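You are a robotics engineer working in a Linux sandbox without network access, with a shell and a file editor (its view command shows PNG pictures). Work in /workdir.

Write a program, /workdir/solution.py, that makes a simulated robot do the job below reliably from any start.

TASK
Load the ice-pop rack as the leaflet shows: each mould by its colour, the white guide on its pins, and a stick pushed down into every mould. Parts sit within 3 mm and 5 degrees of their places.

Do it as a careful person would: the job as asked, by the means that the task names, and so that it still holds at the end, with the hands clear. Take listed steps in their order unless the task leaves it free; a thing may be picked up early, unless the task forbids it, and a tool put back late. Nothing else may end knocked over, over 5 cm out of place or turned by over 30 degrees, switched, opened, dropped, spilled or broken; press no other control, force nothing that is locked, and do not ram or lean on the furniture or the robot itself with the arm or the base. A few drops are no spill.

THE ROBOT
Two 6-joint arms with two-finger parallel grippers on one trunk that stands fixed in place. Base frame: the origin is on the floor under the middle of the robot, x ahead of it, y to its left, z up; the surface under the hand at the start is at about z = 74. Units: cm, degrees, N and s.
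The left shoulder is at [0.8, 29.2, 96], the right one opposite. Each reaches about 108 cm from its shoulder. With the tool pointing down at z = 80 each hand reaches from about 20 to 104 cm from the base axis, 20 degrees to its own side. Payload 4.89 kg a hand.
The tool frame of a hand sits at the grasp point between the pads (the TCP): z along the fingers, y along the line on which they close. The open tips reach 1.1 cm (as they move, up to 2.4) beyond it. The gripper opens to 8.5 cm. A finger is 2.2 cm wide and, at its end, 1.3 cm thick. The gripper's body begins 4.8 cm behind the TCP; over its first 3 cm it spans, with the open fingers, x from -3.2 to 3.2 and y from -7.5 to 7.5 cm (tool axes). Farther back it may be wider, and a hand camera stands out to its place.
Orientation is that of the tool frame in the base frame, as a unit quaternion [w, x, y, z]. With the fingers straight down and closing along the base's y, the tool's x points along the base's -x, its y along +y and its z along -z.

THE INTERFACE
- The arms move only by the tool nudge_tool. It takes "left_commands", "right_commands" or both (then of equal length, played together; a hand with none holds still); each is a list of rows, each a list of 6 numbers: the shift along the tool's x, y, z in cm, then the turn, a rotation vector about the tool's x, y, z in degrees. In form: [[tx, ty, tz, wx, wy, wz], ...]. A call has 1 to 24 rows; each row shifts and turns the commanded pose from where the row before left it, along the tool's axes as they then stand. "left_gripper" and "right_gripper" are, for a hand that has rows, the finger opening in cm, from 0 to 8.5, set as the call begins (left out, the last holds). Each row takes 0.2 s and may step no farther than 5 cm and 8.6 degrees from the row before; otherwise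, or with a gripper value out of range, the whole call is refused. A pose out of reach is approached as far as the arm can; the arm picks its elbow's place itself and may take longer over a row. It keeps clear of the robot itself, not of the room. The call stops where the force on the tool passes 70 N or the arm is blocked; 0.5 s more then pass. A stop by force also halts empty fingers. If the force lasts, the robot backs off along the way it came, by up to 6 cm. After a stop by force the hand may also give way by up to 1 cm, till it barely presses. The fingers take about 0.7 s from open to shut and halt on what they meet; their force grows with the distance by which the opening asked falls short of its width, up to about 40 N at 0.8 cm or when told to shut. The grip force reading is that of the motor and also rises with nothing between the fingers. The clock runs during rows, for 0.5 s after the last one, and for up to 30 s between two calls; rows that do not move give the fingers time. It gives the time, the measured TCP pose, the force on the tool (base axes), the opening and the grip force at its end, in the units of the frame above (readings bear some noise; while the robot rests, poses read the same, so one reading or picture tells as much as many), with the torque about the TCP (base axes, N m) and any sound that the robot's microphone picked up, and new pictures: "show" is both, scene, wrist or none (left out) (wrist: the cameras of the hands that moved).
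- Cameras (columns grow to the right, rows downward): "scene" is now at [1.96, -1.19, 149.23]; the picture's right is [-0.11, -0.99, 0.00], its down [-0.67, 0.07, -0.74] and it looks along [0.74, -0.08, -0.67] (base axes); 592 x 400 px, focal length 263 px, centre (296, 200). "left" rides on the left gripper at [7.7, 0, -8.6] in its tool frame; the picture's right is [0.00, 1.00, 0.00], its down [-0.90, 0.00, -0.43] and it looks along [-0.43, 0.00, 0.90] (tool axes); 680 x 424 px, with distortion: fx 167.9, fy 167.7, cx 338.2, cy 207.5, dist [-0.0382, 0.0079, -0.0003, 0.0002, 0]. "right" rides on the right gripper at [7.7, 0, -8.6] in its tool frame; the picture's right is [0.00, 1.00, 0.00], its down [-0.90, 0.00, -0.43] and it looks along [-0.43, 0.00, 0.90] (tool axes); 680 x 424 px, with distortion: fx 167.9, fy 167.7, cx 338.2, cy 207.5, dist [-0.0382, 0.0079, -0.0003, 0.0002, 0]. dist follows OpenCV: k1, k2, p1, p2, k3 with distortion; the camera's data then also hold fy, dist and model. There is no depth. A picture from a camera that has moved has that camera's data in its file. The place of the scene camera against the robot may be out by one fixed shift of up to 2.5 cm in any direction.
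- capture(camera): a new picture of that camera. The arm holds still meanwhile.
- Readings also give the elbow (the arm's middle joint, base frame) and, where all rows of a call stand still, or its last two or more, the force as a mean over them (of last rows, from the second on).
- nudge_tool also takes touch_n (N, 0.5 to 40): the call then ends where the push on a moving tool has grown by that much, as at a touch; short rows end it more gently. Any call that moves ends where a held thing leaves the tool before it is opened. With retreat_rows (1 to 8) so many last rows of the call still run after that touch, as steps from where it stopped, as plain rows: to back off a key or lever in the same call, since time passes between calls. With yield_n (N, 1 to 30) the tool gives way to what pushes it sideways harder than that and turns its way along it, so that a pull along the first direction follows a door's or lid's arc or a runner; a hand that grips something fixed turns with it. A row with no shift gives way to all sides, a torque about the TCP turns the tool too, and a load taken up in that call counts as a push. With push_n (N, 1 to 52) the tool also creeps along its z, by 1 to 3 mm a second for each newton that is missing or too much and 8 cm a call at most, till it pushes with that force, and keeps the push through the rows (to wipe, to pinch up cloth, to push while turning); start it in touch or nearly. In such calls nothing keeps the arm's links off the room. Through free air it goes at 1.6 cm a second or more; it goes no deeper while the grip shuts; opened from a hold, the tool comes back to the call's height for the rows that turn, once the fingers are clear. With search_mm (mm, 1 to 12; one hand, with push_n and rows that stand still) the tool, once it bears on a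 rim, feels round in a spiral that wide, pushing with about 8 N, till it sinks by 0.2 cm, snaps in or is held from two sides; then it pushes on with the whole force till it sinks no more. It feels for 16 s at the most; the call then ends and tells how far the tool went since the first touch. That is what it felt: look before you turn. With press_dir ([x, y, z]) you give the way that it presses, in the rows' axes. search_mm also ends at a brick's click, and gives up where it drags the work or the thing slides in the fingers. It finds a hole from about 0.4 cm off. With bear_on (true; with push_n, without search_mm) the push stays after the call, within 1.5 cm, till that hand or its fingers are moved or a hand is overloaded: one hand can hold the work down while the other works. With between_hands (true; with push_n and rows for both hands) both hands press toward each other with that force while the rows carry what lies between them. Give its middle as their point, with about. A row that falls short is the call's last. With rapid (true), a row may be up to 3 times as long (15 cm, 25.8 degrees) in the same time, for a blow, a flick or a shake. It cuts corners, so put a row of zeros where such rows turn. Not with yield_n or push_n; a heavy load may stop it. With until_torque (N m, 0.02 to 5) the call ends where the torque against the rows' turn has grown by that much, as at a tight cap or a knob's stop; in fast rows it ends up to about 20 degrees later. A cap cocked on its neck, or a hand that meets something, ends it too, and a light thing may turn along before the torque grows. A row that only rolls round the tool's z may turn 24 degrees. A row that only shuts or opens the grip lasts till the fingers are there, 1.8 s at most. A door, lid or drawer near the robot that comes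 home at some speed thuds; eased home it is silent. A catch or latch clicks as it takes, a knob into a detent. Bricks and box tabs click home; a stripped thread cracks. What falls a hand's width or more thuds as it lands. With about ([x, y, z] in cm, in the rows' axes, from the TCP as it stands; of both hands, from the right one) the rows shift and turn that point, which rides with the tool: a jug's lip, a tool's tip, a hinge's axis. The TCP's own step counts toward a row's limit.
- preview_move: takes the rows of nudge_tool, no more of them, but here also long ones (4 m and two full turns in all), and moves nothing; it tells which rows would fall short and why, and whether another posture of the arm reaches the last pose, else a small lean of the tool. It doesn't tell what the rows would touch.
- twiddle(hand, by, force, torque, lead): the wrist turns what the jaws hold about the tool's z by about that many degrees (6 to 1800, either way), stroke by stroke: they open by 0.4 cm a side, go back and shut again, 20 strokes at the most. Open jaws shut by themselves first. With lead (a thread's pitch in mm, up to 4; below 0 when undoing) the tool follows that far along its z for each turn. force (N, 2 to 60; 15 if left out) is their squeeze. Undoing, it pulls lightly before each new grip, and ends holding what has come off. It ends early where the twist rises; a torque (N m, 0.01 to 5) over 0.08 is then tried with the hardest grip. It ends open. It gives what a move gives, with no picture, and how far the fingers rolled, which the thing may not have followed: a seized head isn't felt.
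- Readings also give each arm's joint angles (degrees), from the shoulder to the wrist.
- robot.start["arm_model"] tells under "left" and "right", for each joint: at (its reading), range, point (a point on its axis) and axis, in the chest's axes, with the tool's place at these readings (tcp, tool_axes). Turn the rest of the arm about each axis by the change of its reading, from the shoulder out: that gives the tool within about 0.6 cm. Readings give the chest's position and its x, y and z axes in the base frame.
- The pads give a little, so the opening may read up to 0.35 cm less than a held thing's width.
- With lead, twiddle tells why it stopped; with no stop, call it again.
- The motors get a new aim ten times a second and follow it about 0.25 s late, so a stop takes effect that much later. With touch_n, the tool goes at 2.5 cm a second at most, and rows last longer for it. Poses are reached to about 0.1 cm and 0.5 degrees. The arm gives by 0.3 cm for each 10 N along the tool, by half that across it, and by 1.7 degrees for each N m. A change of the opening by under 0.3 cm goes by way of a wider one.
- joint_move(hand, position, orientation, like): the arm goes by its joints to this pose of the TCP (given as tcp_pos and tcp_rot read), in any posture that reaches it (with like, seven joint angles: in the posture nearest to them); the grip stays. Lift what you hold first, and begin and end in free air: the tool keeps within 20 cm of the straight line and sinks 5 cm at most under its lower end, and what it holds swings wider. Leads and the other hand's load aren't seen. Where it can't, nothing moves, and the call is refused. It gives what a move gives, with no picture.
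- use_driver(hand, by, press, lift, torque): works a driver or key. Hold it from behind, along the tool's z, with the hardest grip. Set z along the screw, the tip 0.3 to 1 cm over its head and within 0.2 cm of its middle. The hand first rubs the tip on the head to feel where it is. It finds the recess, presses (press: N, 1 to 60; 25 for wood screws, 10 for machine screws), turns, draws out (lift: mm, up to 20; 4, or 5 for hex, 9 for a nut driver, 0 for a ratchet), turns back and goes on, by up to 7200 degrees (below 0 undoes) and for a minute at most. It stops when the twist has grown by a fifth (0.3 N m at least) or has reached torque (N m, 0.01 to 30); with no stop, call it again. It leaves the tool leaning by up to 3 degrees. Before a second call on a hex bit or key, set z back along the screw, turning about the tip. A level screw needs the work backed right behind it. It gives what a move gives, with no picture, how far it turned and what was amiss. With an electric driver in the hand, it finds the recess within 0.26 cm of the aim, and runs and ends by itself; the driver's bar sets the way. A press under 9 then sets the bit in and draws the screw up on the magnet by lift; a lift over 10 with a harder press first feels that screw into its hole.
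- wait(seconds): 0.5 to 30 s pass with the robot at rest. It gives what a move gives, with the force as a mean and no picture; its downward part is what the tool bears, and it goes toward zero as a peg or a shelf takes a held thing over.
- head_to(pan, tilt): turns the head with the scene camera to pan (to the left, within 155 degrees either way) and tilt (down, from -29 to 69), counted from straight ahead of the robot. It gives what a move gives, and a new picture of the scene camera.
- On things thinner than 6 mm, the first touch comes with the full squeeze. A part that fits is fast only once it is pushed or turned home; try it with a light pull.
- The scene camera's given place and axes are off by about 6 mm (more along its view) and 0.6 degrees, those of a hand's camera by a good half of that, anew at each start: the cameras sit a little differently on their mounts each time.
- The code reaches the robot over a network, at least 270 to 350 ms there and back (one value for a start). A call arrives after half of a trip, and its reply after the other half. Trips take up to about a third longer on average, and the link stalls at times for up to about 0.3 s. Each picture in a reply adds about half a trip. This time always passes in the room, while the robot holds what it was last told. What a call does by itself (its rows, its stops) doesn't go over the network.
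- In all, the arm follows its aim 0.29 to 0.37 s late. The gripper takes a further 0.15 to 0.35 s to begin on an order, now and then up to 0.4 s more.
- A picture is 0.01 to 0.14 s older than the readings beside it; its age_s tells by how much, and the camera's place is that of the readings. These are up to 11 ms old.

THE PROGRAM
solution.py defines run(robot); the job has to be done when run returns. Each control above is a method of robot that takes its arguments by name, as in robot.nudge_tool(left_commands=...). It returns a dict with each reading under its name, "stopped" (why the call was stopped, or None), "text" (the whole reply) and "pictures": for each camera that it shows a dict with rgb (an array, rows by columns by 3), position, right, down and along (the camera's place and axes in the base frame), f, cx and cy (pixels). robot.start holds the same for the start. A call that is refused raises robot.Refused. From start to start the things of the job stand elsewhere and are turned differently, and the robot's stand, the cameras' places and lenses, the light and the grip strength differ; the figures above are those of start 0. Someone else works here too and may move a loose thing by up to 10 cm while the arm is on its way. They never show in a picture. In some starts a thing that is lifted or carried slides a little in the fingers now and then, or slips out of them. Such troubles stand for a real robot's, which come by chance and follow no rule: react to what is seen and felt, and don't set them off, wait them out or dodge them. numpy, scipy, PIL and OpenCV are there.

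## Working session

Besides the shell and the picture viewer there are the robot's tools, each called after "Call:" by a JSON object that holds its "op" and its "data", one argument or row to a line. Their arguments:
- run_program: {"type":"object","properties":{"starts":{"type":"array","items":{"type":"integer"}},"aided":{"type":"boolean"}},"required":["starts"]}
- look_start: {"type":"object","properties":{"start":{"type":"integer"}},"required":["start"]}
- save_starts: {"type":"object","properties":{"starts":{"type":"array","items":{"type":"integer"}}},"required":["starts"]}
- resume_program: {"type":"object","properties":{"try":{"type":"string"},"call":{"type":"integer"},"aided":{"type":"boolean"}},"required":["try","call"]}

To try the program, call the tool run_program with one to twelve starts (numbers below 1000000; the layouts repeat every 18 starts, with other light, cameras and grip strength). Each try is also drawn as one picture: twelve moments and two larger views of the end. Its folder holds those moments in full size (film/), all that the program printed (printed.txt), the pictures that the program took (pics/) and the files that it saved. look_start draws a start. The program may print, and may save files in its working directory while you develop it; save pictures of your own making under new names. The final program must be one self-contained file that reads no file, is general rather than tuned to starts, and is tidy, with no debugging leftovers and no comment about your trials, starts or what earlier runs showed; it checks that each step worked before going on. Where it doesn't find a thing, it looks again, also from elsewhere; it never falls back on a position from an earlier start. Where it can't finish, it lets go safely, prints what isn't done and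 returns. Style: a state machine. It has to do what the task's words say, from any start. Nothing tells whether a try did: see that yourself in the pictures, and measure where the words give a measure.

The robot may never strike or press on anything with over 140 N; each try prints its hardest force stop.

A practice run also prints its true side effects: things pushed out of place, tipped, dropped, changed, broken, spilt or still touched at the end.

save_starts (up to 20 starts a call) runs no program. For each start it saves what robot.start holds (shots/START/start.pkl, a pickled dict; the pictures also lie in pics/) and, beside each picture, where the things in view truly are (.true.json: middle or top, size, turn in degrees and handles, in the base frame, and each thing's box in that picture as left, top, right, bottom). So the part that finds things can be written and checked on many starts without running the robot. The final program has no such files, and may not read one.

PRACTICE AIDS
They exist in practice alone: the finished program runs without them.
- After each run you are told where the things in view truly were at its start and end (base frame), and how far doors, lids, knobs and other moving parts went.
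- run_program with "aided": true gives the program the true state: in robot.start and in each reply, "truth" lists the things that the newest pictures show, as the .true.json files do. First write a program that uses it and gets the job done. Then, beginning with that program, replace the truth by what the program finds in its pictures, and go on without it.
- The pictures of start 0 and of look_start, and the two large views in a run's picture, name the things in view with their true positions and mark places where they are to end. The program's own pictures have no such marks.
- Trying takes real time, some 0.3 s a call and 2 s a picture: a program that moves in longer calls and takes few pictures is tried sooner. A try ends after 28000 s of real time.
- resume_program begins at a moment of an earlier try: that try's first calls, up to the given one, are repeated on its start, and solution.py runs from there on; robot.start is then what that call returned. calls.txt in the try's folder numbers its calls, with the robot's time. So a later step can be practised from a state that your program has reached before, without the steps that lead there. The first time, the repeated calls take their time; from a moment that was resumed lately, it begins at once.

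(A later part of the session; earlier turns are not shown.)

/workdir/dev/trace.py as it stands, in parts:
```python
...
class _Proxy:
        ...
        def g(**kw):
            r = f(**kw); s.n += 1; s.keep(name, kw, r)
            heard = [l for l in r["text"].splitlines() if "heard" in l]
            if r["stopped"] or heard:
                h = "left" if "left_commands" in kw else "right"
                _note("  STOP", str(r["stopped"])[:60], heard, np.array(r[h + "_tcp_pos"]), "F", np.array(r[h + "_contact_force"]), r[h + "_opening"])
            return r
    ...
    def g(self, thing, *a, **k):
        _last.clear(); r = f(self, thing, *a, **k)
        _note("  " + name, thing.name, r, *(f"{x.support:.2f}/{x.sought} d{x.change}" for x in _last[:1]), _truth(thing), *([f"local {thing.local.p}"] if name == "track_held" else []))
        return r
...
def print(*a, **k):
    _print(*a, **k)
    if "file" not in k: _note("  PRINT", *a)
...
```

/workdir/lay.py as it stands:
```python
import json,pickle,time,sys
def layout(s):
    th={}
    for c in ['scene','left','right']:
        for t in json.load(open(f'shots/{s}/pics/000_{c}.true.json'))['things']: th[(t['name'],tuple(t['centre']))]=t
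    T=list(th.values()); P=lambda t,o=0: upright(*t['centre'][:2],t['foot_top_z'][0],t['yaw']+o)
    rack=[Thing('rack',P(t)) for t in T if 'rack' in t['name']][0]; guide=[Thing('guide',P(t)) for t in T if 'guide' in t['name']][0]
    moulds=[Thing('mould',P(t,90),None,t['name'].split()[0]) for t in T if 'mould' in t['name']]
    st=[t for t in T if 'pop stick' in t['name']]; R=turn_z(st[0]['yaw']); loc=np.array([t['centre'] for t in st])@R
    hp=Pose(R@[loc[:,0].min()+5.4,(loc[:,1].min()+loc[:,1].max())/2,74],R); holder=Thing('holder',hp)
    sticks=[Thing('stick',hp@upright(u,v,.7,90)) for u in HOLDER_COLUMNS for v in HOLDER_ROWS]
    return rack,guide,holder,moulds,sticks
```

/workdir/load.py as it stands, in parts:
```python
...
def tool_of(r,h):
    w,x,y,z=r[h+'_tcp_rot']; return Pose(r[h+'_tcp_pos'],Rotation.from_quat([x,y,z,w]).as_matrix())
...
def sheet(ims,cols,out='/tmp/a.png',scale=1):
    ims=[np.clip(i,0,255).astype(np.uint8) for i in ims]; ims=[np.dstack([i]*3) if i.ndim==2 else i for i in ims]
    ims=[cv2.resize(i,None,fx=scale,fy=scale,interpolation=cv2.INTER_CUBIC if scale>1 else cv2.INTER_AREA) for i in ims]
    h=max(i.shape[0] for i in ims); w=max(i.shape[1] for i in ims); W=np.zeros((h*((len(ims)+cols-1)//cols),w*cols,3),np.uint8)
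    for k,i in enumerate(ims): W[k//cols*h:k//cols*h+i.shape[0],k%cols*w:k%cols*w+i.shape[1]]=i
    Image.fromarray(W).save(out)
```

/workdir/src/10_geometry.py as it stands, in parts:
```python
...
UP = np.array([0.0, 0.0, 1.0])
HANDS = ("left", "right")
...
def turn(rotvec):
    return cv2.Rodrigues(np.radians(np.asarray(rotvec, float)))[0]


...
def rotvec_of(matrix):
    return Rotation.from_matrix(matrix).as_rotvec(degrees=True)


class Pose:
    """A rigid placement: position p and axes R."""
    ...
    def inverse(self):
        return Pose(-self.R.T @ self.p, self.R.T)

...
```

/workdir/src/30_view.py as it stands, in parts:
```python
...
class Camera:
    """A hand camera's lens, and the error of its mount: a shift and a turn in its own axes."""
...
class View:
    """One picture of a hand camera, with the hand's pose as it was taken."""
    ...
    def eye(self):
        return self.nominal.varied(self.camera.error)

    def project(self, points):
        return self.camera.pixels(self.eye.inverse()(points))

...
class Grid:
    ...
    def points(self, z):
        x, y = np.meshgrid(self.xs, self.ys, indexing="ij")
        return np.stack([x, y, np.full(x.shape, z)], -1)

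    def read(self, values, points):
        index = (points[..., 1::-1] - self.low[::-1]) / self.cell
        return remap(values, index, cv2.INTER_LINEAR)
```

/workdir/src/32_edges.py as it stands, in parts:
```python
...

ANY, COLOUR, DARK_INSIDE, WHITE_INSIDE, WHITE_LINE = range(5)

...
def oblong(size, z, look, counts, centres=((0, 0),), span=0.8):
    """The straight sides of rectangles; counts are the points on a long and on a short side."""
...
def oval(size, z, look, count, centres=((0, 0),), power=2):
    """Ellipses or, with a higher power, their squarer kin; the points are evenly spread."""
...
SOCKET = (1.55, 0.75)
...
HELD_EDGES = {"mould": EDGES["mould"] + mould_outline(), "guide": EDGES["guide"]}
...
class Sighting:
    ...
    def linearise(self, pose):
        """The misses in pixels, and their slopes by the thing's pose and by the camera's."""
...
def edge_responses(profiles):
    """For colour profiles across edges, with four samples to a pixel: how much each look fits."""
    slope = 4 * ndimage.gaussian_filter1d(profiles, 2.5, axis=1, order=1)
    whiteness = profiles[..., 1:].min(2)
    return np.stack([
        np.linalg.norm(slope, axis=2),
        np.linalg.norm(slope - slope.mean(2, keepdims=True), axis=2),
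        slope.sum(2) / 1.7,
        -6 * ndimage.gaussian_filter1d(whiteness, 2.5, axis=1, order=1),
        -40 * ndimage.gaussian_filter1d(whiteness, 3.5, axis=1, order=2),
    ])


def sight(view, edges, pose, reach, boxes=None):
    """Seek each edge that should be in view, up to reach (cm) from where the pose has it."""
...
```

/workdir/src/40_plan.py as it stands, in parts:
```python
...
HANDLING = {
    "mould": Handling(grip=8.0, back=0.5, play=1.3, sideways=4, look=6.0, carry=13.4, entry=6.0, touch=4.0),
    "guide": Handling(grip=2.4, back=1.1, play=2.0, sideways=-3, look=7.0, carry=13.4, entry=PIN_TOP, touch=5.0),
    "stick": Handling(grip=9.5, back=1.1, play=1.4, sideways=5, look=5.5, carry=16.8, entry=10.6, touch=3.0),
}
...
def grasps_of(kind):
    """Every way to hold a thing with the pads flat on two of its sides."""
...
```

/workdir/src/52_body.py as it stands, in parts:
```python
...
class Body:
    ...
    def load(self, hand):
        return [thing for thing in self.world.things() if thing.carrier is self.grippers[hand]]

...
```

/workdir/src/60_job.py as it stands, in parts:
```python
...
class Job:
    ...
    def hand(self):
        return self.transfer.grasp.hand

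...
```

Call:
{"op": "run_program", "data": {
  "starts": [7,0,1],
  "aided": true
}}

```text
start 7: the program ran to its end; ended at 555 s after 204 calls; force stops 0; side effects: pop lid is still touched; picture: runs/007_start7/film.png
truly, at the start (base frame, cm): ice-pop rack middle [64.7, -12.5, 79.9], turned -90.0 degrees; mamey mould middle [81.4, 10.2, 78.7], turned 170.0 degrees; mamey mould middle [63.6, 16.0, 79.2], turned -92.0 degrees; lime mould middle [71.3, 5.4, 79.2], turned -92.0 degrees; lime mould middle [64.1, 34.1, 78.7], turned -57.0 degrees; hibiscus mould middle [71.6, 15.8, 79.2], turned -92.0 degrees; hibiscus mould middle [63.3, 5.6, 79.2], turned -92.0 degrees; pineapple mould middle [88.8, 26.5, 78.7], turned 120.0 degrees; pineapple mould middle [63.4, 10.8, 79.2], turned -92.0 degrees; slotted stick guide middle [85.8, -10.3, 75.7], turned -93.0 degrees; ice-pop stick middle [71.8, -29.8, 80.4], turned -96.0 degrees; ice-pop stick middle [76.7, -30.6, 80.4], turned -96.0 degrees; ice-pop stick middle [71.4, -33.4, 80.4], turned -96.0 degrees; ice-pop stick middle [76.3, -34.2, 80.4], turned -96.0 degrees; ice-pop stick middle [71.0, -37.0, 80.4], turned -96.0 degrees; ice-pop stick middle [75.9, -37.7, 80.4], turned -96.0 degrees
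truly, at the end (base frame, cm): ice-pop rack middle [64.7, -12.5, 79.9], turned -90.0 degrees; mamey mould middle [61.3, -4.2, 79.4], turned 90.0 degrees; mamey mould middle [68.1, -4.2, 79.4], turned -90.0 degrees; lime mould middle [68.1, -9.8, 79.4], turned -90.0 degrees; lime mould middle [61.3, -9.8, 79.4], turned -90.0 degrees; hibiscus mould middle [68.1, -15.3, 79.4], turned -91.0 degrees; hibiscus mould middle [61.3, -15.3, 79.4], turned -90.0 degrees; pineapple mould middle [61.2, -20.8, 79.4], turned 90.0 degrees; pineapple mould middle [68.1, -20.8, 79.4], turned -90.0 degrees; slotted stick guide middle [35.7, -30.2, 106.4], turned -90.0 degrees; ice-pop stick middle [71.8, -29.8, 80.4], turned -96.0 degrees; ice-pop stick middle [76.7, -30.6, 80.4], turned -96.0 degrees; ice-pop stick middle [71.4, -33.4, 80.4], turned -96.0 degrees; ice-pop stick middle [76.3, -34.2, 80.4], turned -96.0 degrees; ice-pop stick middle [71.0, -37.0, 80.4], turned -96.0 degrees; ice-pop stick middle [75.9, -37.7, 80.4], turned -96.0 degrees
The mamey mould stopped 1.0 cm above its place.
The mamey mould stopped 1.1 cm above its place.
The mamey mould stopped 5.6 cm above its place.
The hibiscus mould stopped 0.5 cm above its place.
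The hibiscus mould stopped 1.3 cm above its place.
The hibiscus mould stopped 5.5 cm above its place.
The guide stopped 1.0 cm above its place.
The guide stopped 1.2 cm above its place.
The guide stopped 1.5 cm above its place.
The guide stopped 1.4 cm above its place.
The guide stopped 1.2 cm above its place.
The guide stopped 1.3 cm above its place.
The guide stopped 1.8 cm above its place.
The guide stopped 1.8 cm above its place.
The guide stopped 1.7 cm above its place.
The guide stopped 1.8 cm above its place.
Not in the rack: guide, stick, stick, stick, stick, stick, stick, stick, stick

start 0: the program ran to its end; ended at 465 s after 166 calls; force stops 0; side effects: pop hibiscus is still touched; picture: runs/007_start0/film.png
truly, at the start (base frame, cm): ice-pop rack middle [76.9, -21.3, 79.9], turned -88.0 degrees; mamey mould middle [94.5, 9.3, 78.7], turned 17.0 degrees; mamey mould middle [73.7, 8.4, 79.2], turned -90.0 degrees; lime mould middle [99.6, -2.2, 78.7], turned 76.0 degrees; lime mould middle [70.3, 24.2, 78.7], turned -65.0 degrees; hibiscus mould middle [81.7, 8.4, 79.2], turned -90.0 degrees; hibiscus mould middle [73.6, -2.0, 79.2], turned -90.0 degrees; pineapple mould middle [88.1, 15.1, 78.7], turned -105.0 degrees; pineapple mould middle [73.6, 3.2, 79.2], turned -90.0 degrees; slotted stick guide middle [94.7, -20.0, 75.7], turned -90.0 degrees; ice-pop stick middle [75.4, -42.0, 80.4], turned -87.0 degrees; ice-pop stick middle [80.4, -41.9, 80.4], turned -87.0 degrees; ice-pop stick middle [75.6, -45.6, 80.4], turned -87.0 degrees; ice-pop stick middle [80.6, -45.5, 80.4], turned -87.0 degrees; ice-pop stick middle [75.8, -49.2, 80.4], turned -87.0 degrees; ice-pop stick middle [80.8, -49.1, 80.4], turned -87.0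 degrees
truly, at the end (base frame, cm): ice-pop rack middle [76.9, -21.3, 79.9], turned -88.0 degrees; mamey mould middle [73.0, -13.3, 79.4], turned 93.0 degrees; mamey mould middle [79.9, -12.9, 79.4], turned -88.0 degrees; lime mould middle [73.4, -18.7, 79.4], turned 94.0 degrees; lime mould middle [80.1, -18.5, 79.4], turned -88.0 degrees; hibiscus mould middle [81.7, 8.4, 79.2], turned -90.0 degrees; hibiscus mould middle [35.8, -30.0, 104.4], turned -90.0 degrees; pineapple mould middle [88.1, 15.1, 78.7], turned -105.0 degrees; pineapple mould middle [80.7, -29.5, 79.4], turned -87.0 degrees; slotted stick guide middle [94.7, -20.0, 75.7], turned -90.0 degrees; ice-pop stick middle [75.4, -42.0, 80.4], turned -87.0 degrees; ice-pop stick middle [80.4, -41.9, 80.4], turned -87.0 degrees; ice-pop stick middle [75.6, -45.6, 80.4], turned -87.0 degrees; ice-pop stick middle [80.6, -45.5, 80.4], turned -87.0 degrees; ice-pop stick middle [75.8, -49.2, 80.4], turned -87.0 degrees; ice-pop stick middle [80.8, -49.1, 80.4], turned -87.0 degrees
The lime mould stopped 1.3 cm above its place.
The lime mould stopped 0.8 cm above its place.
The lime mould stopped 3.7 cm above its place.
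The hibiscus mould stopped 0.6 cm above its place.
The hibiscus mould stopped 0.6 cm above its place.
The hibiscus mould stopped 3.1 cm above its place.
The hibiscus mould stopped 5.3 cm above its place.
The hibiscus mould stopped 5.5 cm above its place.
The hibiscus mould stopped 5.5 cm above its place.
The hibiscus mould stopped 5.5 cm above its place.
The hibiscus mould stopped 5.3 cm above its place.
The hibiscus mould stopped 5.5 cm above its place.
The hibiscus mould stopped 5.5 cm above its place.
Not in the rack: hibiscus mould, hibiscus mould, pineapple mould, guide, stick, stick, stick, stick, stick, stick, stick, stick

start 1: the program ran to its end; ended at 388 s after 139 calls; force stops 0; side effects: pop hibiscus is still touched; picture: runs/007_start1/film.png
truly, at the start (base frame, cm): ice-pop rack middle [75.8, -21.6, 79.9], turned -84.0 degrees; mamey mould middle [84.2, 2.9, 79.2], turned -90.0 degrees; mamey mould middle [69.2, 6.7, 78.7], turned -4.0 degrees; lime mould middle [84.2, -2.3, 79.2], turned -90.0 degrees; lime mould middle [74.5, 19.7, 78.7], turned -36.0 degrees; hibiscus mould middle [84.2, 8.1, 79.2], turned -90.0 degrees; hibiscus mould middle [76.2, -2.3, 79.2], turned -90.0 degrees; pineapple mould middle [84.2, 13.3, 79.2], turned -90.0 degrees; pineapple mould middle [68.3, 0.8, 78.7], turned -90.0 degrees; slotted stick guide middle [97.8, -26.0, 75.7], turned -78.0 degrees; ice-pop stick middle [75.2, -45.8, 80.4], turned -93.0 degrees; ice-pop stick middle [80.1, -46.2, 80.4], turned -93.0 degrees; ice-pop stick middle [75.0, -49.4, 80.4], turned -93.0 degrees; ice-pop stick middle [80.0, -49.8, 80.4], turned -93.0 degrees; ice-pop stick middle [74.8, -53.0, 80.4], turned -93.0 degrees; ice-pop stick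 middle [79.8, -53.4, 80.4], turned -93.0 degrees
truly, at the end (base frame, cm): ice-pop rack middle [75.8, -21.6, 79.9], turned -84.0 degrees; mamey mould middle [71.4, -13.9, 79.4], turned -84.0 degrees; mamey mould middle [78.2, -13.1, 79.4], turned -83.0 degrees; lime mould middle [78.8, -18.4, 79.4], turned -83.0 degrees; lime mould middle [72.0, -19.3, 79.5], turned -84.0 degrees; hibiscus mould middle [84.2, 8.1, 79.2], turned -90.0 degrees; hibiscus mould middle [36.0, -29.9, 104.4], turned -90.0 degrees; pineapple mould middle [84.2, 13.3, 79.2], turned -90.0 degrees; pineapple mould middle [80.0, -29.5, 79.4], turned -83.0 degrees; slotted stick guide middle [97.8, -26.0, 75.7], turned -78.0 degrees; ice-pop stick middle [75.2, -45.8, 80.4], turned -93.0 degrees; ice-pop stick middle [80.1, -46.2, 80.4], turned -93.0 degrees; ice-pop stick middle [75.0, -49.4, 80.4], turned -93.0 degrees; ice-pop stick middle [80.0, -49.8, 80.4], turned -93.0 degrees; ice-pop stick middle [74.8, -53.0, 80.4], turned -93.0 degrees; ice-pop stick middle [79.8, -53.4, 80.4], turned -93.0 degrees
The hibiscus mould stopped 0.6 cm above its place.
The hibiscus mould stopped 0.6 cm above its place.
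The hibiscus mould stopped 5.5 cm above its place.
The hibiscus mould stopped 0.5 cm above its place.
The hibiscus mould stopped 1.5 cm above its place.
The hibiscus mould stopped 5.5 cm above its place.
The hibiscus mould stopped 5.5 cm above its place.
The hibiscus mould stopped 5.3 cm above its place.
The hibiscus mould stopped 5.5 cm above its place.
The hibiscus mould stopped 5.5 cm above its place.
Not in the rack: hibiscus mould, hibiscus mould, pineapple mould, guide, stick, stick, stick, stick, stick, stick, stick, stick
```

```bash
cd /workdir; cut -c1-190 runs/007_start1/trace.txt | head -110
```

```text
[6 17]   find rack True 0.96/196 d[ 0.14  0.16  0.53  0.   -0.    0.17] err [ 0.02 -0.06  0.  ] lean 0.0/0 dyaw 0.3
[6 17]   find guide True 0.98/119 d[ 0.42  0.44  0.8  -0.    0.    0.05] err [-0.02 -0.03  0.  ] lean 0.0/0 dyaw 0.1
[6 17]   find holder True 0.97/64 d[-1.26 -0.3   0.74 -0.    0.    9.36] 
[6 17]   find tray True 0.92/49 d[-0.15  1.04  0.61  0.   -0.   -0.25] 
[14 58] SURVEY -> CHOOSE cpu 22.3 {'left': array([ 0.3 , -0.1 ,  0.15,  0.08, -0.1 , -0.05]), 'right': array([ 0.04,  0.07,  0.72,  0.16,  0.05, -0.12])}
[14 58] CHOOSE -> APPROACH cpu 0.7 mamey mould at [69.27  6.68 73.92] right w2.4 tilt -0 yaw 86 cost 0.0 final True goal [ 8.25 -3.4   0.7 ]
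[16 78]   track mamey mould True 1.00/42 d[ 0.06  0.08  0.   -0.   -0.    0.61] err [-0.    0.04 -0.03] lean 0.0/0 dyaw 0.3
[17 81]   track mamey mould True 0.98/42 d[ 0.01  0.03  0.   -0.   -0.   -0.12] err [-0.04  0.05 -0.03] lean 0.0/0 dyaw 0.2
[17 81] APPROACH -> GRASP cpu 0.2 
[22 92] GRASP -> CARRY cpu 0.0 
[23 96] CARRY -> INSERT cpu 0.0 
[23 96]   track_held mamey mould True 0.88/43 d[-0.4   0.1   0.21  0.08 -1.65 -0.31] err [-0.23  0.11  0.13] lean 1.6/0 dyaw 0.2 local [0.17 0.11 8.29]
[23 96]   track rack True 0.99/178 d[ 0.05  0.03 -0.   -0.   -0.    0.02] err [-0.06  0.15 -0.  ] lean 0.0/0 dyaw 0.3
[25 100]   track_held mamey mould True 0.93/43 d[-0.02 -0.01 -0.04  0.05  0.16 -0.05] err [-0.19  0.08  0.09] lean 0.1/2 dyaw 0.2 local [0.2  0.11 8.33]
[25 100]   track rack True 0.97/172 d[-0.01 -0.02 -0.   -0.   -0.   -0.03] err [-0.04  0.14 -0.  ] lean 0.0/0 dyaw 0.3
[27 107]   STOP stopped in row 22 (right hand): the force on the tool change [] [ 78.54 -12.97  83.42] F [-4.5 -0.7 -1.6] 2.3
[27 107] INSERT -> RELEASE cpu 0.4 
[29 113]   stands mamey mould True 0.98/42 d[-0.25 -0.05  0.25  0.17  0.44 -0.25] err [0.03 0.22 0.05] lean 0.0/0 dyaw -0.7
[29 113] RELEASE -> CHOOSE cpu 0.1 
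[29 113] CHOOSE -> APPROACH cpu 0.6 lime mould at [84.23 -2.24 74.44] right w2.4 tilt 5 yaw -0 cost 0.2 final True goal [ 2.75 -3.4   0.7 ]
[30 116]   track lime mould True 1.00/42 d[-0.08  0.06  0.   -0.   -0.   -0.34] err [-0.05  0.13 -0.01] lean 0.0/0 dyaw -0.5
[31 118]   track lime mould True 0.88/42 d[ 0.03 -0.01  0.   -0.   -0.    0.2 ] err [-0.02  0.12 -0.01] lean 0.0/0 dyaw -0.3
[31 118] APPROACH -> GRASP cpu 0.1 
[36 129] GRASP -> CARRY cpu 0.0 
[37 132] CARRY -> INSERT cpu 0.0 
[37 132]   track_held lime mould True 0.71/45 d[-0.01  0.08 -0.22 -0.34  0.59  0.1 ] err [-0.05  0.02  0.01] lean 0.5/0 dyaw 0.5 local [0.81 0.03 8.68]
[37 132]   track rack True 0.96/166 d[-0.03 -0.01 -0.   -0.   -0.   -0.  ] err [-0.03  0.11 -0.  ] lean 0.0/0 dyaw 0.3
[39 136]   track_held lime mould True 0.80/46 d[-0.13  0.    0.06  0.38 -1.49 -0.18] err [-0.05  0.03 -0.01] lean 1.4/0 dyaw -0.2 local [0.73 0.09 8.63]
[39 136]   track rack True 0.97/160 d[ 0.01 -0.01 -0.   -0.   -0.   -0.01] err [-0.02  0.12 -0.  ] lean 0.0/0 dyaw 0.3
[41 144]   STOP stopped in row 24 (right hand): the force on the tool change [] [ 78.89 -18.41  83.47] F [ 0.  -1.1  0.4] 2.31
[41 144] INSERT -> RELEASE cpu 0.4 
[43 149]   stands lime mould True 0.98/42 d[-0.21  0.06  0.23 -0.12  0.18 -0.14] err [0.06 0.03 0.05] lean 0.0/0 dyaw 0.3
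[43 149] RELEASE -> CHOOSE cpu 0.1 
[43 149] CHOOSE -> APPROACH cpu 0.6 lime mould at [74.59 19.76 73.89] left w2.4 tilt 10 yaw 54 cost 0.6 final True goal [2.75 3.4  0.7 ]
[45 157]   track lime mould True 0.88/42 d[ 0.04 -0.01  0.   -0.   -0.    0.19] err [ 0.12  0.08 -0.06] lean 0.0/0 dyaw -0.2
[46 159]   track lime mould True 0.67/42 d[-0.05  0.03  0.   -0.   -0.   -0.27] err [ 0.07  0.06 -0.06] lean 0.0/0 dyaw -0.4
[46 159] APPROACH -> GRASP cpu 0.2 
[51 171] GRASP -> CARRY cpu 0.0 
[52 174] CARRY -> INSERT cpu 0.1 
[52 174]   track_held lime mould True 0.74/47 d[-0.27  0.01  0.2   0.37 -2.53  0.19] err [-0.15  0.05  0.06] lean 2.4/0 dyaw -0.5 local [1.28 0.06 8.19]
[52 174]   track rack True 0.95/148 d[-0.07 -0.03 -0.   -0.   -0.    0.12] err [ 0.02  0.06 -0.  ] lean 0.0/0 dyaw 0.4
[54 178]   track_held lime mould True 0.72/47 d[ 0.03  0.01 -0.02  0.09 -0.2   0.21] err [-0.09  0.07  0.03] lean 0.3/2 dyaw -0.3 local [1.22 0.08 8.22]
[54 178]   track rack True 0.92/127 d[ 0.01  0.01 -0.   -0.   -0.   -0.1 ] err [ 0.    0.06 -0.  ] lean 0.0/0 dyaw 0.3
[56 186]   STOP stopped in row 24 (left hand): the force on the tool changed [] [ 72.22 -19.25  83.1 ] F [-0.8  0.3  0.2] 2.34
[56 186] INSERT -> RELEASE cpu 0.4 
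[58 191]   stands lime mould True 0.76/42 d[-0.2  -0.05  0.16  0.05  0.31 -0.32] err [ 0.12  0.12 -0.05] lean 0.0/0 dyaw 0.3
[58 191] RELEASE -> CHOOSE cpu 0.1 
[58 191] CHOOSE -> APPROACH cpu 0.5 mamey mould at [84.22  2.95 74.44] left w2.4 tilt 5 yaw -0 cost 0.2 final True goal [8.25 3.4  0.7 ]
[59 195]   track mamey mould True 0.95/42 d[ 0.01  0.01  0.   -0.   -0.    0.06] err [ 0.04 -0.04 -0.01] lean 0.0/0 dyaw -0.1
[60 197]   track mamey mould True 0.90/42 d[-0.04 -0.    0.   -0.   -0.    0.04] err [ 0.   -0.04 -0.01] lean 0.0/0 dyaw -0.0
[60 197] APPROACH -> GRASP cpu 0.2 
[65 208] GRASP -> CARRY cpu 0.0 
[66 211] CARRY -> INSERT cpu 0.0 
[66 211]   track_held mamey mould True 0.72/46 d[-0.22  0.01  0.15  0.28 -1.9  -0.07] err [-0.15  0.05  0.12] lean 1.8/0 dyaw 0.3 local [0.64 0.05 8.32]
[66 211]   track rack True 0.96/139 d[-0.   -0.02 -0.   -0.   -0.    0.06] err [ 0.02  0.06 -0.  ] lean 0.0/0 dyaw 0.3
[68 215]   track_held mamey mould True 0.74/46 d[ 0.04  0.03 -0.07  0.17 -0.47  0.07] err [-0.1   0.04  0.06] lean 0.3/2 dyaw 0.4 local [0.54 0.1  8.4 ]
[68 215]   track rack True 0.95/121 d[ 0.04  0.02 -0.   -0.   -0.   -0.02] err [-0.   0.1 -0. ] lean 0.0/0 dyaw 0.3
[70 222]   STOP stopped in row 23 (left hand): the force on the tool changed [] [ 71.6  -13.75  83.42] F [ 0.6 -0.1 -0.1] 2.32
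[70 222] INSERT -> RELEASE cpu 0.4 
[72 228]   stands mamey mould True 0.83/42 d[-0.29 -0.15  0.34  0.25  0.25  0.26] err [0.11 0.22 0.05] lean 0.0/0 dyaw 0.3
[72 228] RELEASE -> CHOOSE cpu 0.0 
[72 228] CHOOSE -> APPROACH cpu 0.5 pineapple mould at [68.38  0.88 73.96] right w2.4 tilt -0 yaw 0 cost 0.0 final True goal [-8.25 -3.4   0.7 ]
[74 236]   track pineapple mould True 0.95/42 d[-0.08  0.    0.   -0.   -0.   -0.31] err [-0.01  0.08  0.01] lean 0.0/0 dyaw -0.3
[75 239]   track pineapple mould True 0.95/42 d[-0.03  0.02  0.   -0.   -0.   -0.21] err [-0.04  0.11  0.01] lean 0.0/0 dyaw -0.5
[75 239] APPROACH -> GRASP cpu 0.2 
[80 250] GRASP -> CARRY cpu 0.0 
[81 253] CARRY -> INSERT cpu 0.0 
[81 253]   track_held pineapple mould True 0.73/45 d[ 0.1   0.1   0.12 -0.17  0.24  0.02] err [-0.01  0.03 -0.04] lean 0.1/0 dyaw -0.1 local [-0.07  0.07  8.38]
[81 253]   track rack True 0.96/135 d[-0.02  0.01 -0.    0.    0.   -0.13] err [-0.01  0.08 -0.  ] lean 0.0/0 dyaw 0.2
[83 257]   track_held pineapple mould True 0.73/45 d[ 0.03 -0.01 -0.04  0.16 -0.11  0.04] err [ 0.05  0.13 -0.07] lean 0.1/0 dyaw -0.1 local [-0.11  0.08  8.42]
[83 257]   track rack True 0.94/108 d[-0.01 -0.03 -0.   -0.   -0.    0.02] err [ 0.02  0.06 -0.  ] lean 0.0/0 dyaw 0.2
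[86 266]   STOP stopped in row 3 (right hand): the force on the tool changed [] [ 79.88 -29.48  83.06] F [-0.2  0.9  0.6] 2.31
[86 266] INSERT -> RELEASE cpu 0.4 
[88 272]   stands pineapple mould True 0.88/42 d[-0.16 -0.01  0.18  0.04 -0.05 -0.5 ] err [0.09 0.13 0.05] lean 0.0/0 dyaw -0.8
[88 272] RELEASE -> CHOOSE cpu 0.1 
[88 272] CHOOSE -> APPROACH cpu 0.6 hibiscus mould at [76.25 -2.21 74.41] right w2.4 tilt -0 yaw -0 cost 0.3 final True goal [-2.75 -3.4   0.7 ]
[89 275]   track hibiscus mould True 1.00/42 d[-0.06  0.05  0.   -0.   -0.   -0.09] err [-0.02  0.14 -0.04] lean 0.0/0 dyaw -0.2
[90 278]   track hibiscus mould True 0.95/42 d[ 0.02 -0.02  0.   -0.   -0.    0.03] err [-0.    0.12 -0.04] lean 0.0/0 dyaw -0.2
[90 278] APPROACH -> GRASP cpu 0.1 
[95 289] GRASP -> CARRY cpu 0.0 
[96 291] CARRY -> INSERT cpu 0.0 
[96 291]   track_held hibiscus mould True 0.76/41 d[-0.28  0.09  0.24 -0.13 -1.82 -0.07] err [-0.22  0.04  0.16] lean 1.6/0 dyaw -0.2 local [0.02 0.08 8.26]
[96 291]   track rack True 0.97/116 d[ 0.04  0.06 -0.   -0.    0.    0.07] err [-0.05  0.1  -0.  ] lean 0.0/0 dyaw 0.3
[98 295]   track_held hibiscus mould True 0.93/42 d[ 0.03 -0.02 -0.01  0.   -0.09 -0.01] err [-0.16  0.03  0.06] lean 0.2/2 dyaw -0.7 local [-0.02  0.06  8.27]
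[98 295]   track rack True 0.92/106 d[-0.03 -0.03 -0.   -0.    0.   -0.03] err [-0.02  0.08 -0.  ] lean 0.0/0 dyaw 0.3
[100 302]   STOP stopped in row 21 (right hand): the force on the tool change [] [ 79.64 -23.92  83.55] F [-0.5  0.1 -1.1] 2.33
[100 302]   PRINT The hibiscus mould stopped 0.6 cm above its place.
[102 306]   track_held hibiscus mould True 0.93/42 d[-0.02  0.   -0.01  0.21  0.02 -0.09] err [-0.2   0.03  0.11] lean 0.4/2 dyaw 0.3 local [0.   0.09 8.27]
[102 306]   track rack True 0.95/107 d[-0.   -0.01 -0.   -0.    0.   -0.05] err [-0.01  0.08 -0.  ] lean 0.0/0 dyaw 0.2
[104 314]   STOP stopped in row 21 (right hand): the force on the tool change [] [ 79.65 -23.9   83.53] F [-2.8  0.6 -0.9] 2.33
[104 314]   PRINT The hibiscus mould stopped 0.6 cm above its place.
[106 317]   track_held hibiscus mould True 0.91/43 d[-0.   -0.01  0.02  0.05  0.06  0.04] err [-0.22  0.03  0.12] lean 0.3/2 dyaw 0.3 local [0.02 0.09 8.25]
[106 317]   track rack True 0.93/107 d[ 0.01  0.   -0.   -0.    0.    0.04] err [-0.01  0.08 -0.  ] lean 0.0/0 dyaw 0.3
[108 322]   STOP stopped in row 8 (right hand): the force on the tool changed [] [ 80.04 -23.82  88.43] F [-0.6  0.2  0.6] 2.33
[108 322]   PRINT The hibiscus mould stopped 5.5 cm above its place.
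[110 325]   track_held hibiscus mould True 0.88/43 d[ 0.04  0.01 -0.01  0.04 -0.18 -0.02] err [-0.18  0.05  0.09] lean 0.3/2 dyaw 0.3 local [-0.05  0.1   8.26]
[110 325]   track rack True 0.95/107 d[ 0.02 -0.02 -0.   -0.    0.    0.  ] err [ 0.   0.1 -0. ] lean 0.0/0 dyaw 0.3
[112 332]   STOP stopped in row 22 (right hand): the force on the tool change [] [ 79.51 -23.83  83.48] F [-0.4 -0.1  0.9] 2.33
[112 332]   PRINT The hibiscus mould stopped 0.5 cm above its place.
[114 336]   track_held hibiscus mould True 0.91/43 d[-0.01  0.01 -0.01  0.06  0.03 -0.05] err [-0.16  0.08  0.11] lean 0.2/2 dyaw 0.2 local [-0.04  0.12  8.26]
[114 336]   track rack True 0.94/108 d[-0.01  0.02 -0.   -0.    0.   -0.  ] err [-0.02  0.09 -0.  ] lean 0.0/0 dyaw 0.3
[116 342]   STOP stopped in row 19 (right hand): the force on the tool change [] [ 79.69 -23.77  84.43] F [-0.3 -1.5 -1.7] 2.33
[116 342]   PRINT The hibiscus mould stopped 1.5 cm above its place.
[118 346]   track_held hibiscus mould True 0.89/44 d[-0.02 -0.    0.   -0.1   0.11  0.06] err [-0.2   0.07  0.06] lean 0.2/2 dyaw 0.3 local [-0.    0.1   8.27]
[118 346]   track rack True 0.91/107 d[ 0.   -0.01 -0.   -0.    0.    0.01] err [-0.01  0.09 -0.  ] lean 0.0/0 dyaw 0.3
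[120 351]   STOP stopped in row 7 (right hand): the force on the tool changed [] [ 79.74 -24.18  88.42] F [0.1 0.  0.5] 2.33
[120 351]   PRINT The hibiscus mould stopped 5.5 cm above its place.
[122 354]   track_held hibiscus mould True 0.89/44 d[ 0.01  0.    0.02  0.06  0.07 -0.01] err [-0.2   0.05  0.16] lean 0.1/2 dyaw 0.3 local [-0.    0.12  8.25]
[122 354]   track rack True 0.94/106 d[ 0.01  0.01 -0.   -0.    0.   -0.  ] err [-0.02  0.1  -0.  ] lean 0.0/0 dyaw 0.3
[124 358]   STOP stopped in row 8 (right hand): the force on the tool changed [] [ 80.34 -23.87  88.44] F [-0.2  0.5  0.4] 2.33
```

```bash
cd /workdir; ls runs/007_start1/pics | head -5; cat > rl.py <<'EOF'
exec(open('/workdir/load.py').read())
class Run:
    def __init__(s,path):
        s.path=path if '/' in path else 'runs/'+path; s.L=pickle.load(open(s.path+'/log.pkl','rb')); s.cams={}
        s.err=next((r['errors'] for r in reversed(s.L) if 'errors' in r),None)
    def view(s,i,h=None):
        r=s.L[i]; h=h or [k for k in r['pictures'] if k!='scene'][0]; p=dict(r['pictures'][h])
        p['rgb']=np.array(Image.open(f'{s.path}/pics/{i:03d}_{h}.png').convert('RGB'))
        if h not in s.cams:
            s.cams[h]=Camera(p)
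            if s.err: s.cams[h].error=s.err[h].copy()
        v=View(p,s.cams[h],tool_of(r,h),r[h+'_opening']); v.hand=h; v.i=i; v.truth=r.get('truth'); v.opening=r[h+'_opening']; return v
    def pics(s): return [i for i,r in enumerate(s.L) if i and any(k!='scene' for k in r['pictures'])]
    def world(s,i):
        for r in s.L[i::-1]:
            if 'world' in r: return [(k,f,Pose(p,R),c) for k,f,p,R,c in r['world']]
def crop(v,box,z=4,pts=()):
    x0,y0,x1,y1=box; im=cv2.resize(v.rgb[y0:y1,x0:x1],None,fx=z,fy=z,interpolation=cv2.INTER_CUBIC)
    for px,col in pts:
        for p in px: cv2.circle(im,tuple(np.int32(((p-[x0,y0]+.5)*z-.5)*16)),int(16*1.3),col,-1,cv2.LINE_AA,4)
    return im
EOF
python3 - <<'EOF'
exec(open('rl.py').read())
R=Run('007_start1'); ims=[]
for i,tilt in ((25,0),(39,5),(83,0),(98,0)):
    v=R.view(i); g=[g for g in grasps_of('mould') if g.width==2.4 and abs(np.degrees(np.arcsin(-g.tool.R[2,0]))-tilt)<1][0]
    pose=v.tool@g.tool.inverse(); E=HELD_EDGES['mould']; s=sight(v,E,pose,.15)
    ims.append(crop(v,(300,170,380,305),6,[(v.project(pose(s.points)),(0,255,255)),(s.pixels,(255,0,255))]))
sheet(ims,4)
EOF
```

```text
000_left.json
000_left.png
000_right.json
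000_right.png
000_scene.jsonTraceback (most recent call last):
  File "<stdin>", line 4, in <module>
  File "<string>", line 8, in view
    fp = builtins.open(filename, "rb")
FileNotFoundError: [Errno 2] No such file or directory: 'runs/007_start1/pics/025_right.png'
```

View /tmp/a.png

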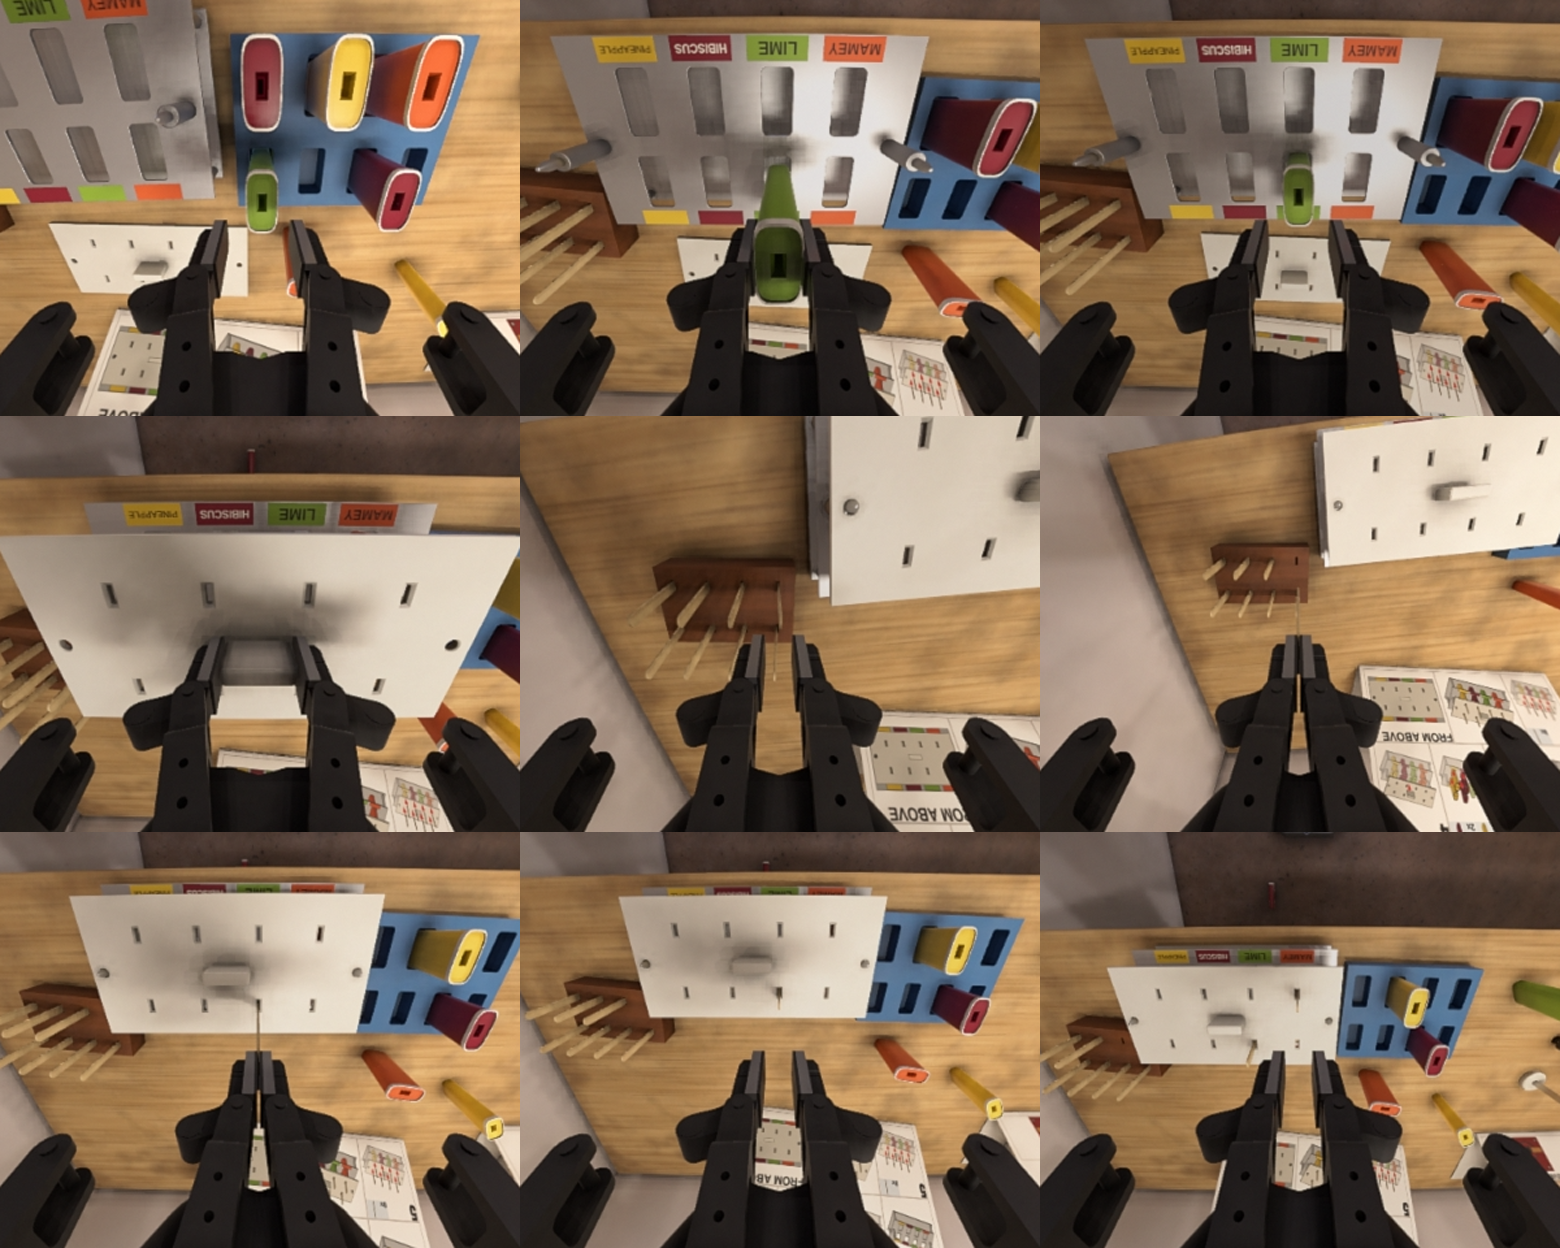

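```bash
cd /workdir; ls runs/007_start1/pics/*.png | xargs -n1 basename | tr '\n' ' '; python3 - <<'EOF'
exec(open('rl.py').read())
R=Run('007_start1'); print(R.pics())
EOF
head -c 600 runs/007_start1/calls.txt
```

```text
000_left.png 000_right.png 000_scene.png 002_left.png 003_left.png 006_right.png 008_right.png 009_right.png 011_right.png 012_right.png 014_right.png 017_left.png 018_left.png 020_left.png 023_right.png 024_right.png 028_right.png 032_right.png 035_right.png 041_right.png 042_right.png 044_right.png 048_right.png 051_right.png 054_right.png 059_right.png 062_left.png 063_left.png 067_left.png 070_left.png 073_left.png 078_left.png 079_left.png 080_left.png 084_left.png 088_left.png 090_left.png 095_left.png 097_right.png 099_right.png 102_right.png 106_right.png 108_right.png 114_right.png 115_right.png 116_right.png 120_right.png 123_right.png 125_right.png 130_right.png 135_right.png 139_right.png 144_right.png 148_right.png 153_right.png 157_right.png 161_right.png 166_right.png [2, 3, 5, 6, 7, 8, 9, 10, 12, 13, 14, 16, 17, 20, 23, 25, 29, 30, 31, 34, 37, 39, 43, 45, 46, 49, 52, 54, 58, 59, 60, 63, 66, 68, 72, 74, 75, 78, 81, 83, 88, 89, 90, 93, 96, 98, 102, 106, 110, 114, 118, 122, 126, 130, 134]
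1 2.2 s nudge_tool
2 4.4 s nudge_tool
3 7.2 s nudge_tool
4 11.1 s nudge_tool
5 14.1 s nudge_tool
6 16.8 s nudge_tool
7 31.1 s nudge_tool
8 34.9 s nudge_tool
9 38.8 s nudge_tool
10 42.6 s nudge_tool
11 46.8 s nudge_tool
12 50.8 s nudge_tool
13 54.6 s nudge_tool
14 58.4 s nudge_tool
15 74.5 s nudge_tool
16 78.5 s nudge_tool
17 81.0 s nudge_tool
18 82.4 s nudge_tool
19 85.5 s nudge_tool
20 87.1 s nudge_tool
21 89.6 s nudge_tool
22 92.4 s nudge_tool
23 96.2 s nudge_tool
24 97.7 s nudge_tool
25 100.1 s nudge_tool
26 102.1 s nudge_tool
27 107.3 s nudge_tool
28 109.7 s nudge_tool
29 112.7 s nudge_too
```

```bash
cd /workdir; python3 - <<'EOF'
s=open('rl.py').read()
s=s.replace("s.cams={}\n","s.cams={}\n        F=[f for f in sorted(glob.glob(s.path+'/pics/*.png'),key=lambda f:int(f.split('/')[-1].split('_')[0])) if 'scene' not in f and '/000_' not in f]; s.files=dict(zip(s.pics(),F))\n",1)
s=s.replace("f'{s.path}/pics/{i:03d}_{h}.png'","s.files[i]")
open('rl.py','w').write(s)
EOF
python3 - <<'EOF'
exec(open('rl.py').read())
R=Run('007_start1'); ims=[]
for i,tilt in ((25,0),(39,5),(83,0),(98,0)):
    v=R.view(i); g=[g for g in grasps_of('mould') if g.width==2.4 and abs(np.degrees(np.arcsin(-g.tool.R[2,0]))-tilt)<1][0]
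    pose=v.tool@g.tool.inverse(); E=HELD_EDGES['mould']; s=sight(v,E,pose,.15)
    ims.append(crop(v,(305,170,370,305),6,[(v.project(pose(s.points)),(0,255,255)),(s.pixels,(255,0,255))]))
sheet(ims,4)
EOF
```

```text
(no output)
```

View /tmp/a.png

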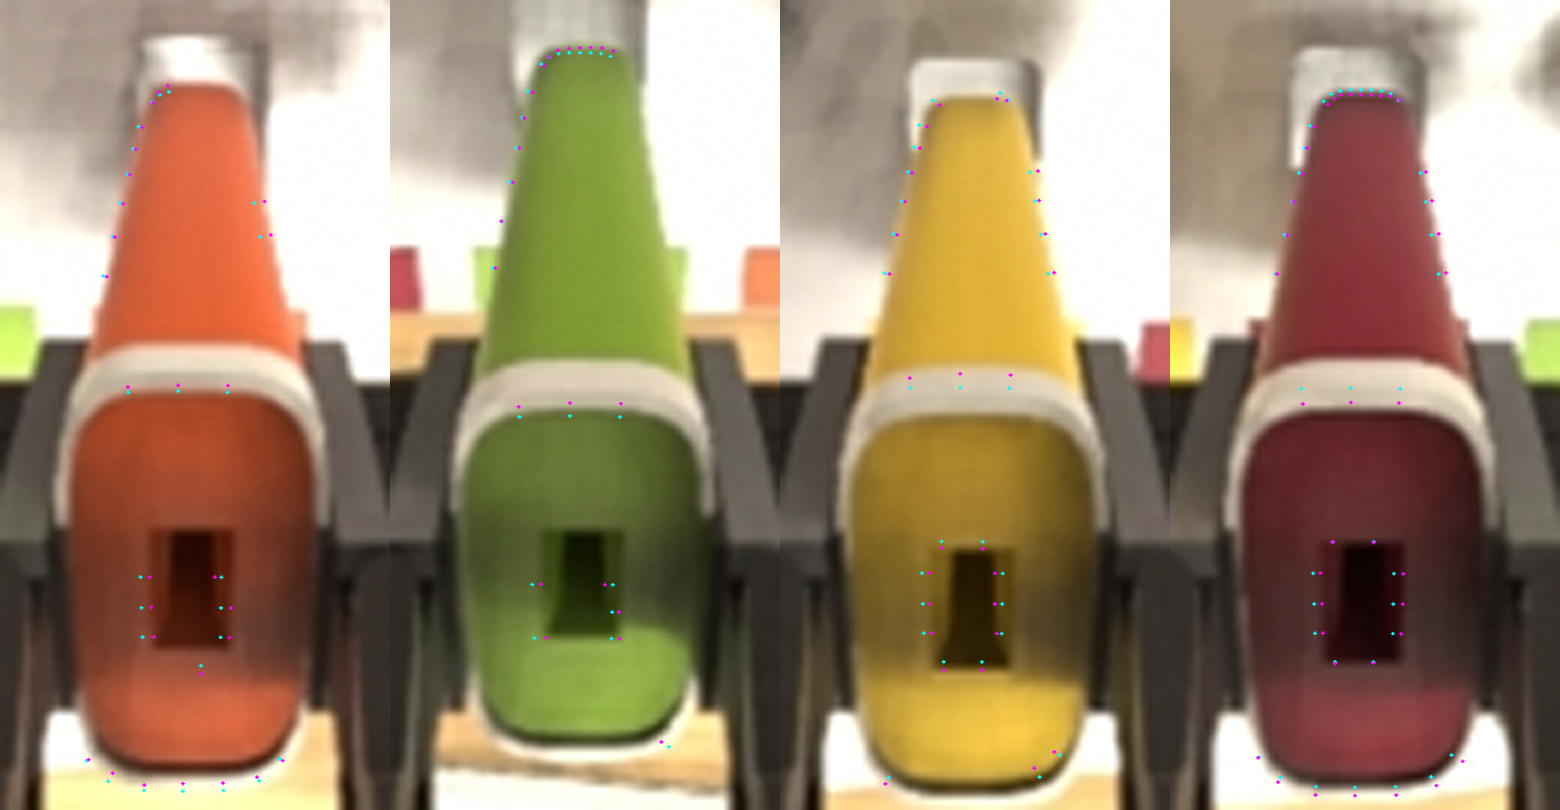

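```bash
cd /workdir; cat >> rl.py <<'EOF'
def grips(R,kind):
    """(held pose by world+measured tool, pad axis, picture indices before first stop/open)"""
    out=[]
    for i,r in enumerate(R.L):
        kw=r['call'][1]
        for h in HANDS:
            if kw.get(h+'_gripper')==0.0:
                t=tool_of(r,h); k,f,p,c=min([w for w in R.world(i-1) if w[0] in HANDLING],key=lambda w:np.linalg.norm(w[2](HANDLING[w[0]].grip*UP)-t.p))
                if k!=kind: continue
                held=t.inverse()@p; g=min([g for g in grasps_of(kind) if g.twist==0],key=lambda g:np.linalg.norm(rotvec_of(g.tool.R@held.R))); nom=g.tool.inverse()
                d=held(HANDLING[k].grip*UP)-nom(HANDLING[k].grip*UP); rv=rotvec_of(held.R@nom.R.T)
                gp=nom(HANDLING[k].grip*UP); Rr=turn([0,rv[1],0])@nom.R; held=Pose(gp+d*[1,0,1]-Rr@(HANDLING[k].grip*UP),Rr)
                js=[]
                for j in range(i+1,len(R.L)):
                    if R.L[j]['stopped'] or R.L[j]['call'][1].get(h+'_gripper'): break
                    if R.L[j]['pictures']: js.append(j)
                out.append((held,g,js,f))
    return out
EOF
python3 - <<'EOF'
s=open('src/32_edges.py').read()
s=s.replace("ANY, COLOUR, DARK_INSIDE, WHITE_INSIDE, WHITE_LINE = range(5)","ANY, COLOUR, DARK_INSIDE, WHITE_INSIDE, WHITE_OUTSIDE, WHITE_LINE = range(6)")
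s=s.replace("""    whiteness = profiles[..., 1:].min(2)
    return""","""    whiteness = profiles[..., 1:].min(2)
    whitening = 6 * ndimage.gaussian_filter1d(whiteness, 2.5, axis=1, order=1)
    return""").replace("        -6 * ndimage.gaussian_filter1d(whiteness, 2.5, axis=1, order=1),\n","        -whitening,\n        whitening,\n")
open('src/32_edges.py','w').write(s)
EOF
cat > t16.py <<'EOF'
exec(open('rl.py').read())
G={'in':oval((4.94,2.14),9.5,WHITE_OUTSIDE,60,power=4),'band':oval((5.2,2.4),9.2,WHITE_INSIDE,60,power=4),'sock':oblong(SOCKET,9.4,DARK_INSIDE,(3,3),span=.5),'foot':oval((4.15,1.7),0,COLOUR,60,power=4)}
for run in sys.argv[1:]:
    R=Run(run); res={}
    for held,g,js,f in grips(R,'mould'):
        if g.width!=2.4: continue
        for j in js:
            v=R.view(j); pose=v.tool@held; side=np.sign(pose.inverse()(v.eye.p)[0])
            for n,E in G.items():
                s=sight(v,E,pose,.25); m,bp,_=s.linearise(pose)
                for nm,sg in (('N',side),('F',-side)):
                    k=(s.points[:,0]*sg>(.7 if n=='sock' else 1.9))&(np.abs(s.points[:,1])<.6)
                    if k.sum()>1 and not(n in('band','foot') and nm=='F'): res.setdefault((v.hand[0],n+nm),[]).append(np.median(-m[k]/bp[k,0])*sg)
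    for h in 'lr': print(run,h,'  '.join(f'{k[1]} {np.median(x):+.3f}±{np.std(x):.2f}({len(x)})' for k,x in sorted(res.items()) if k[0]==h))
EOF
python3 t16.py 007_start0 007_start1 007_start7
```

```text
007_start0 l bandN +0.166±0.01(2)  footN +0.011±0.04(6)  inF -0.132±0.03(4)  inN +0.071±0.07(4)  sockF -0.225±0.02(3)  sockN +0.193±0.00(2)
007_start0 r bandN +0.060±0.01(8)  footN -0.035±0.03(8)  inF +0.047±0.02(8)  inN -0.101±0.02(8)  sockF -0.026±0.02(8)  sockN +0.023±0.02(8)
007_start1 l bandN +0.047±0.11(4)  footN -0.088±0.05(4)  inF -0.065±0.01(2)  inN -0.014±0.12(3)  sockF +0.008±0.16(4)  sockN -0.034±0.14(4)
007_start1 r bandN +0.098±0.06(8)  footN -0.008±0.08(8)  inF -0.043±0.06(8)  inN -0.061±0.06(8)  sockF -0.087±0.04(7)  sockN +0.084±0.05(8)
007_start7 l bandN +0.082±0.04(14)  footN -0.012±0.05(14)  inF +0.006±0.03(14)  inN -0.055±0.03(14)  sockF -0.077±0.04(14)  sockN +0.066±0.03(14)
007_start7 r bandN +0.070±0.00(2)  footN +0.014±0.01(2)  inF -0.017±0.00(2)  inN -0.061±0.00(2)  sockF -0.080±0.00(2)  sockN +0.077±0.00(2)
```

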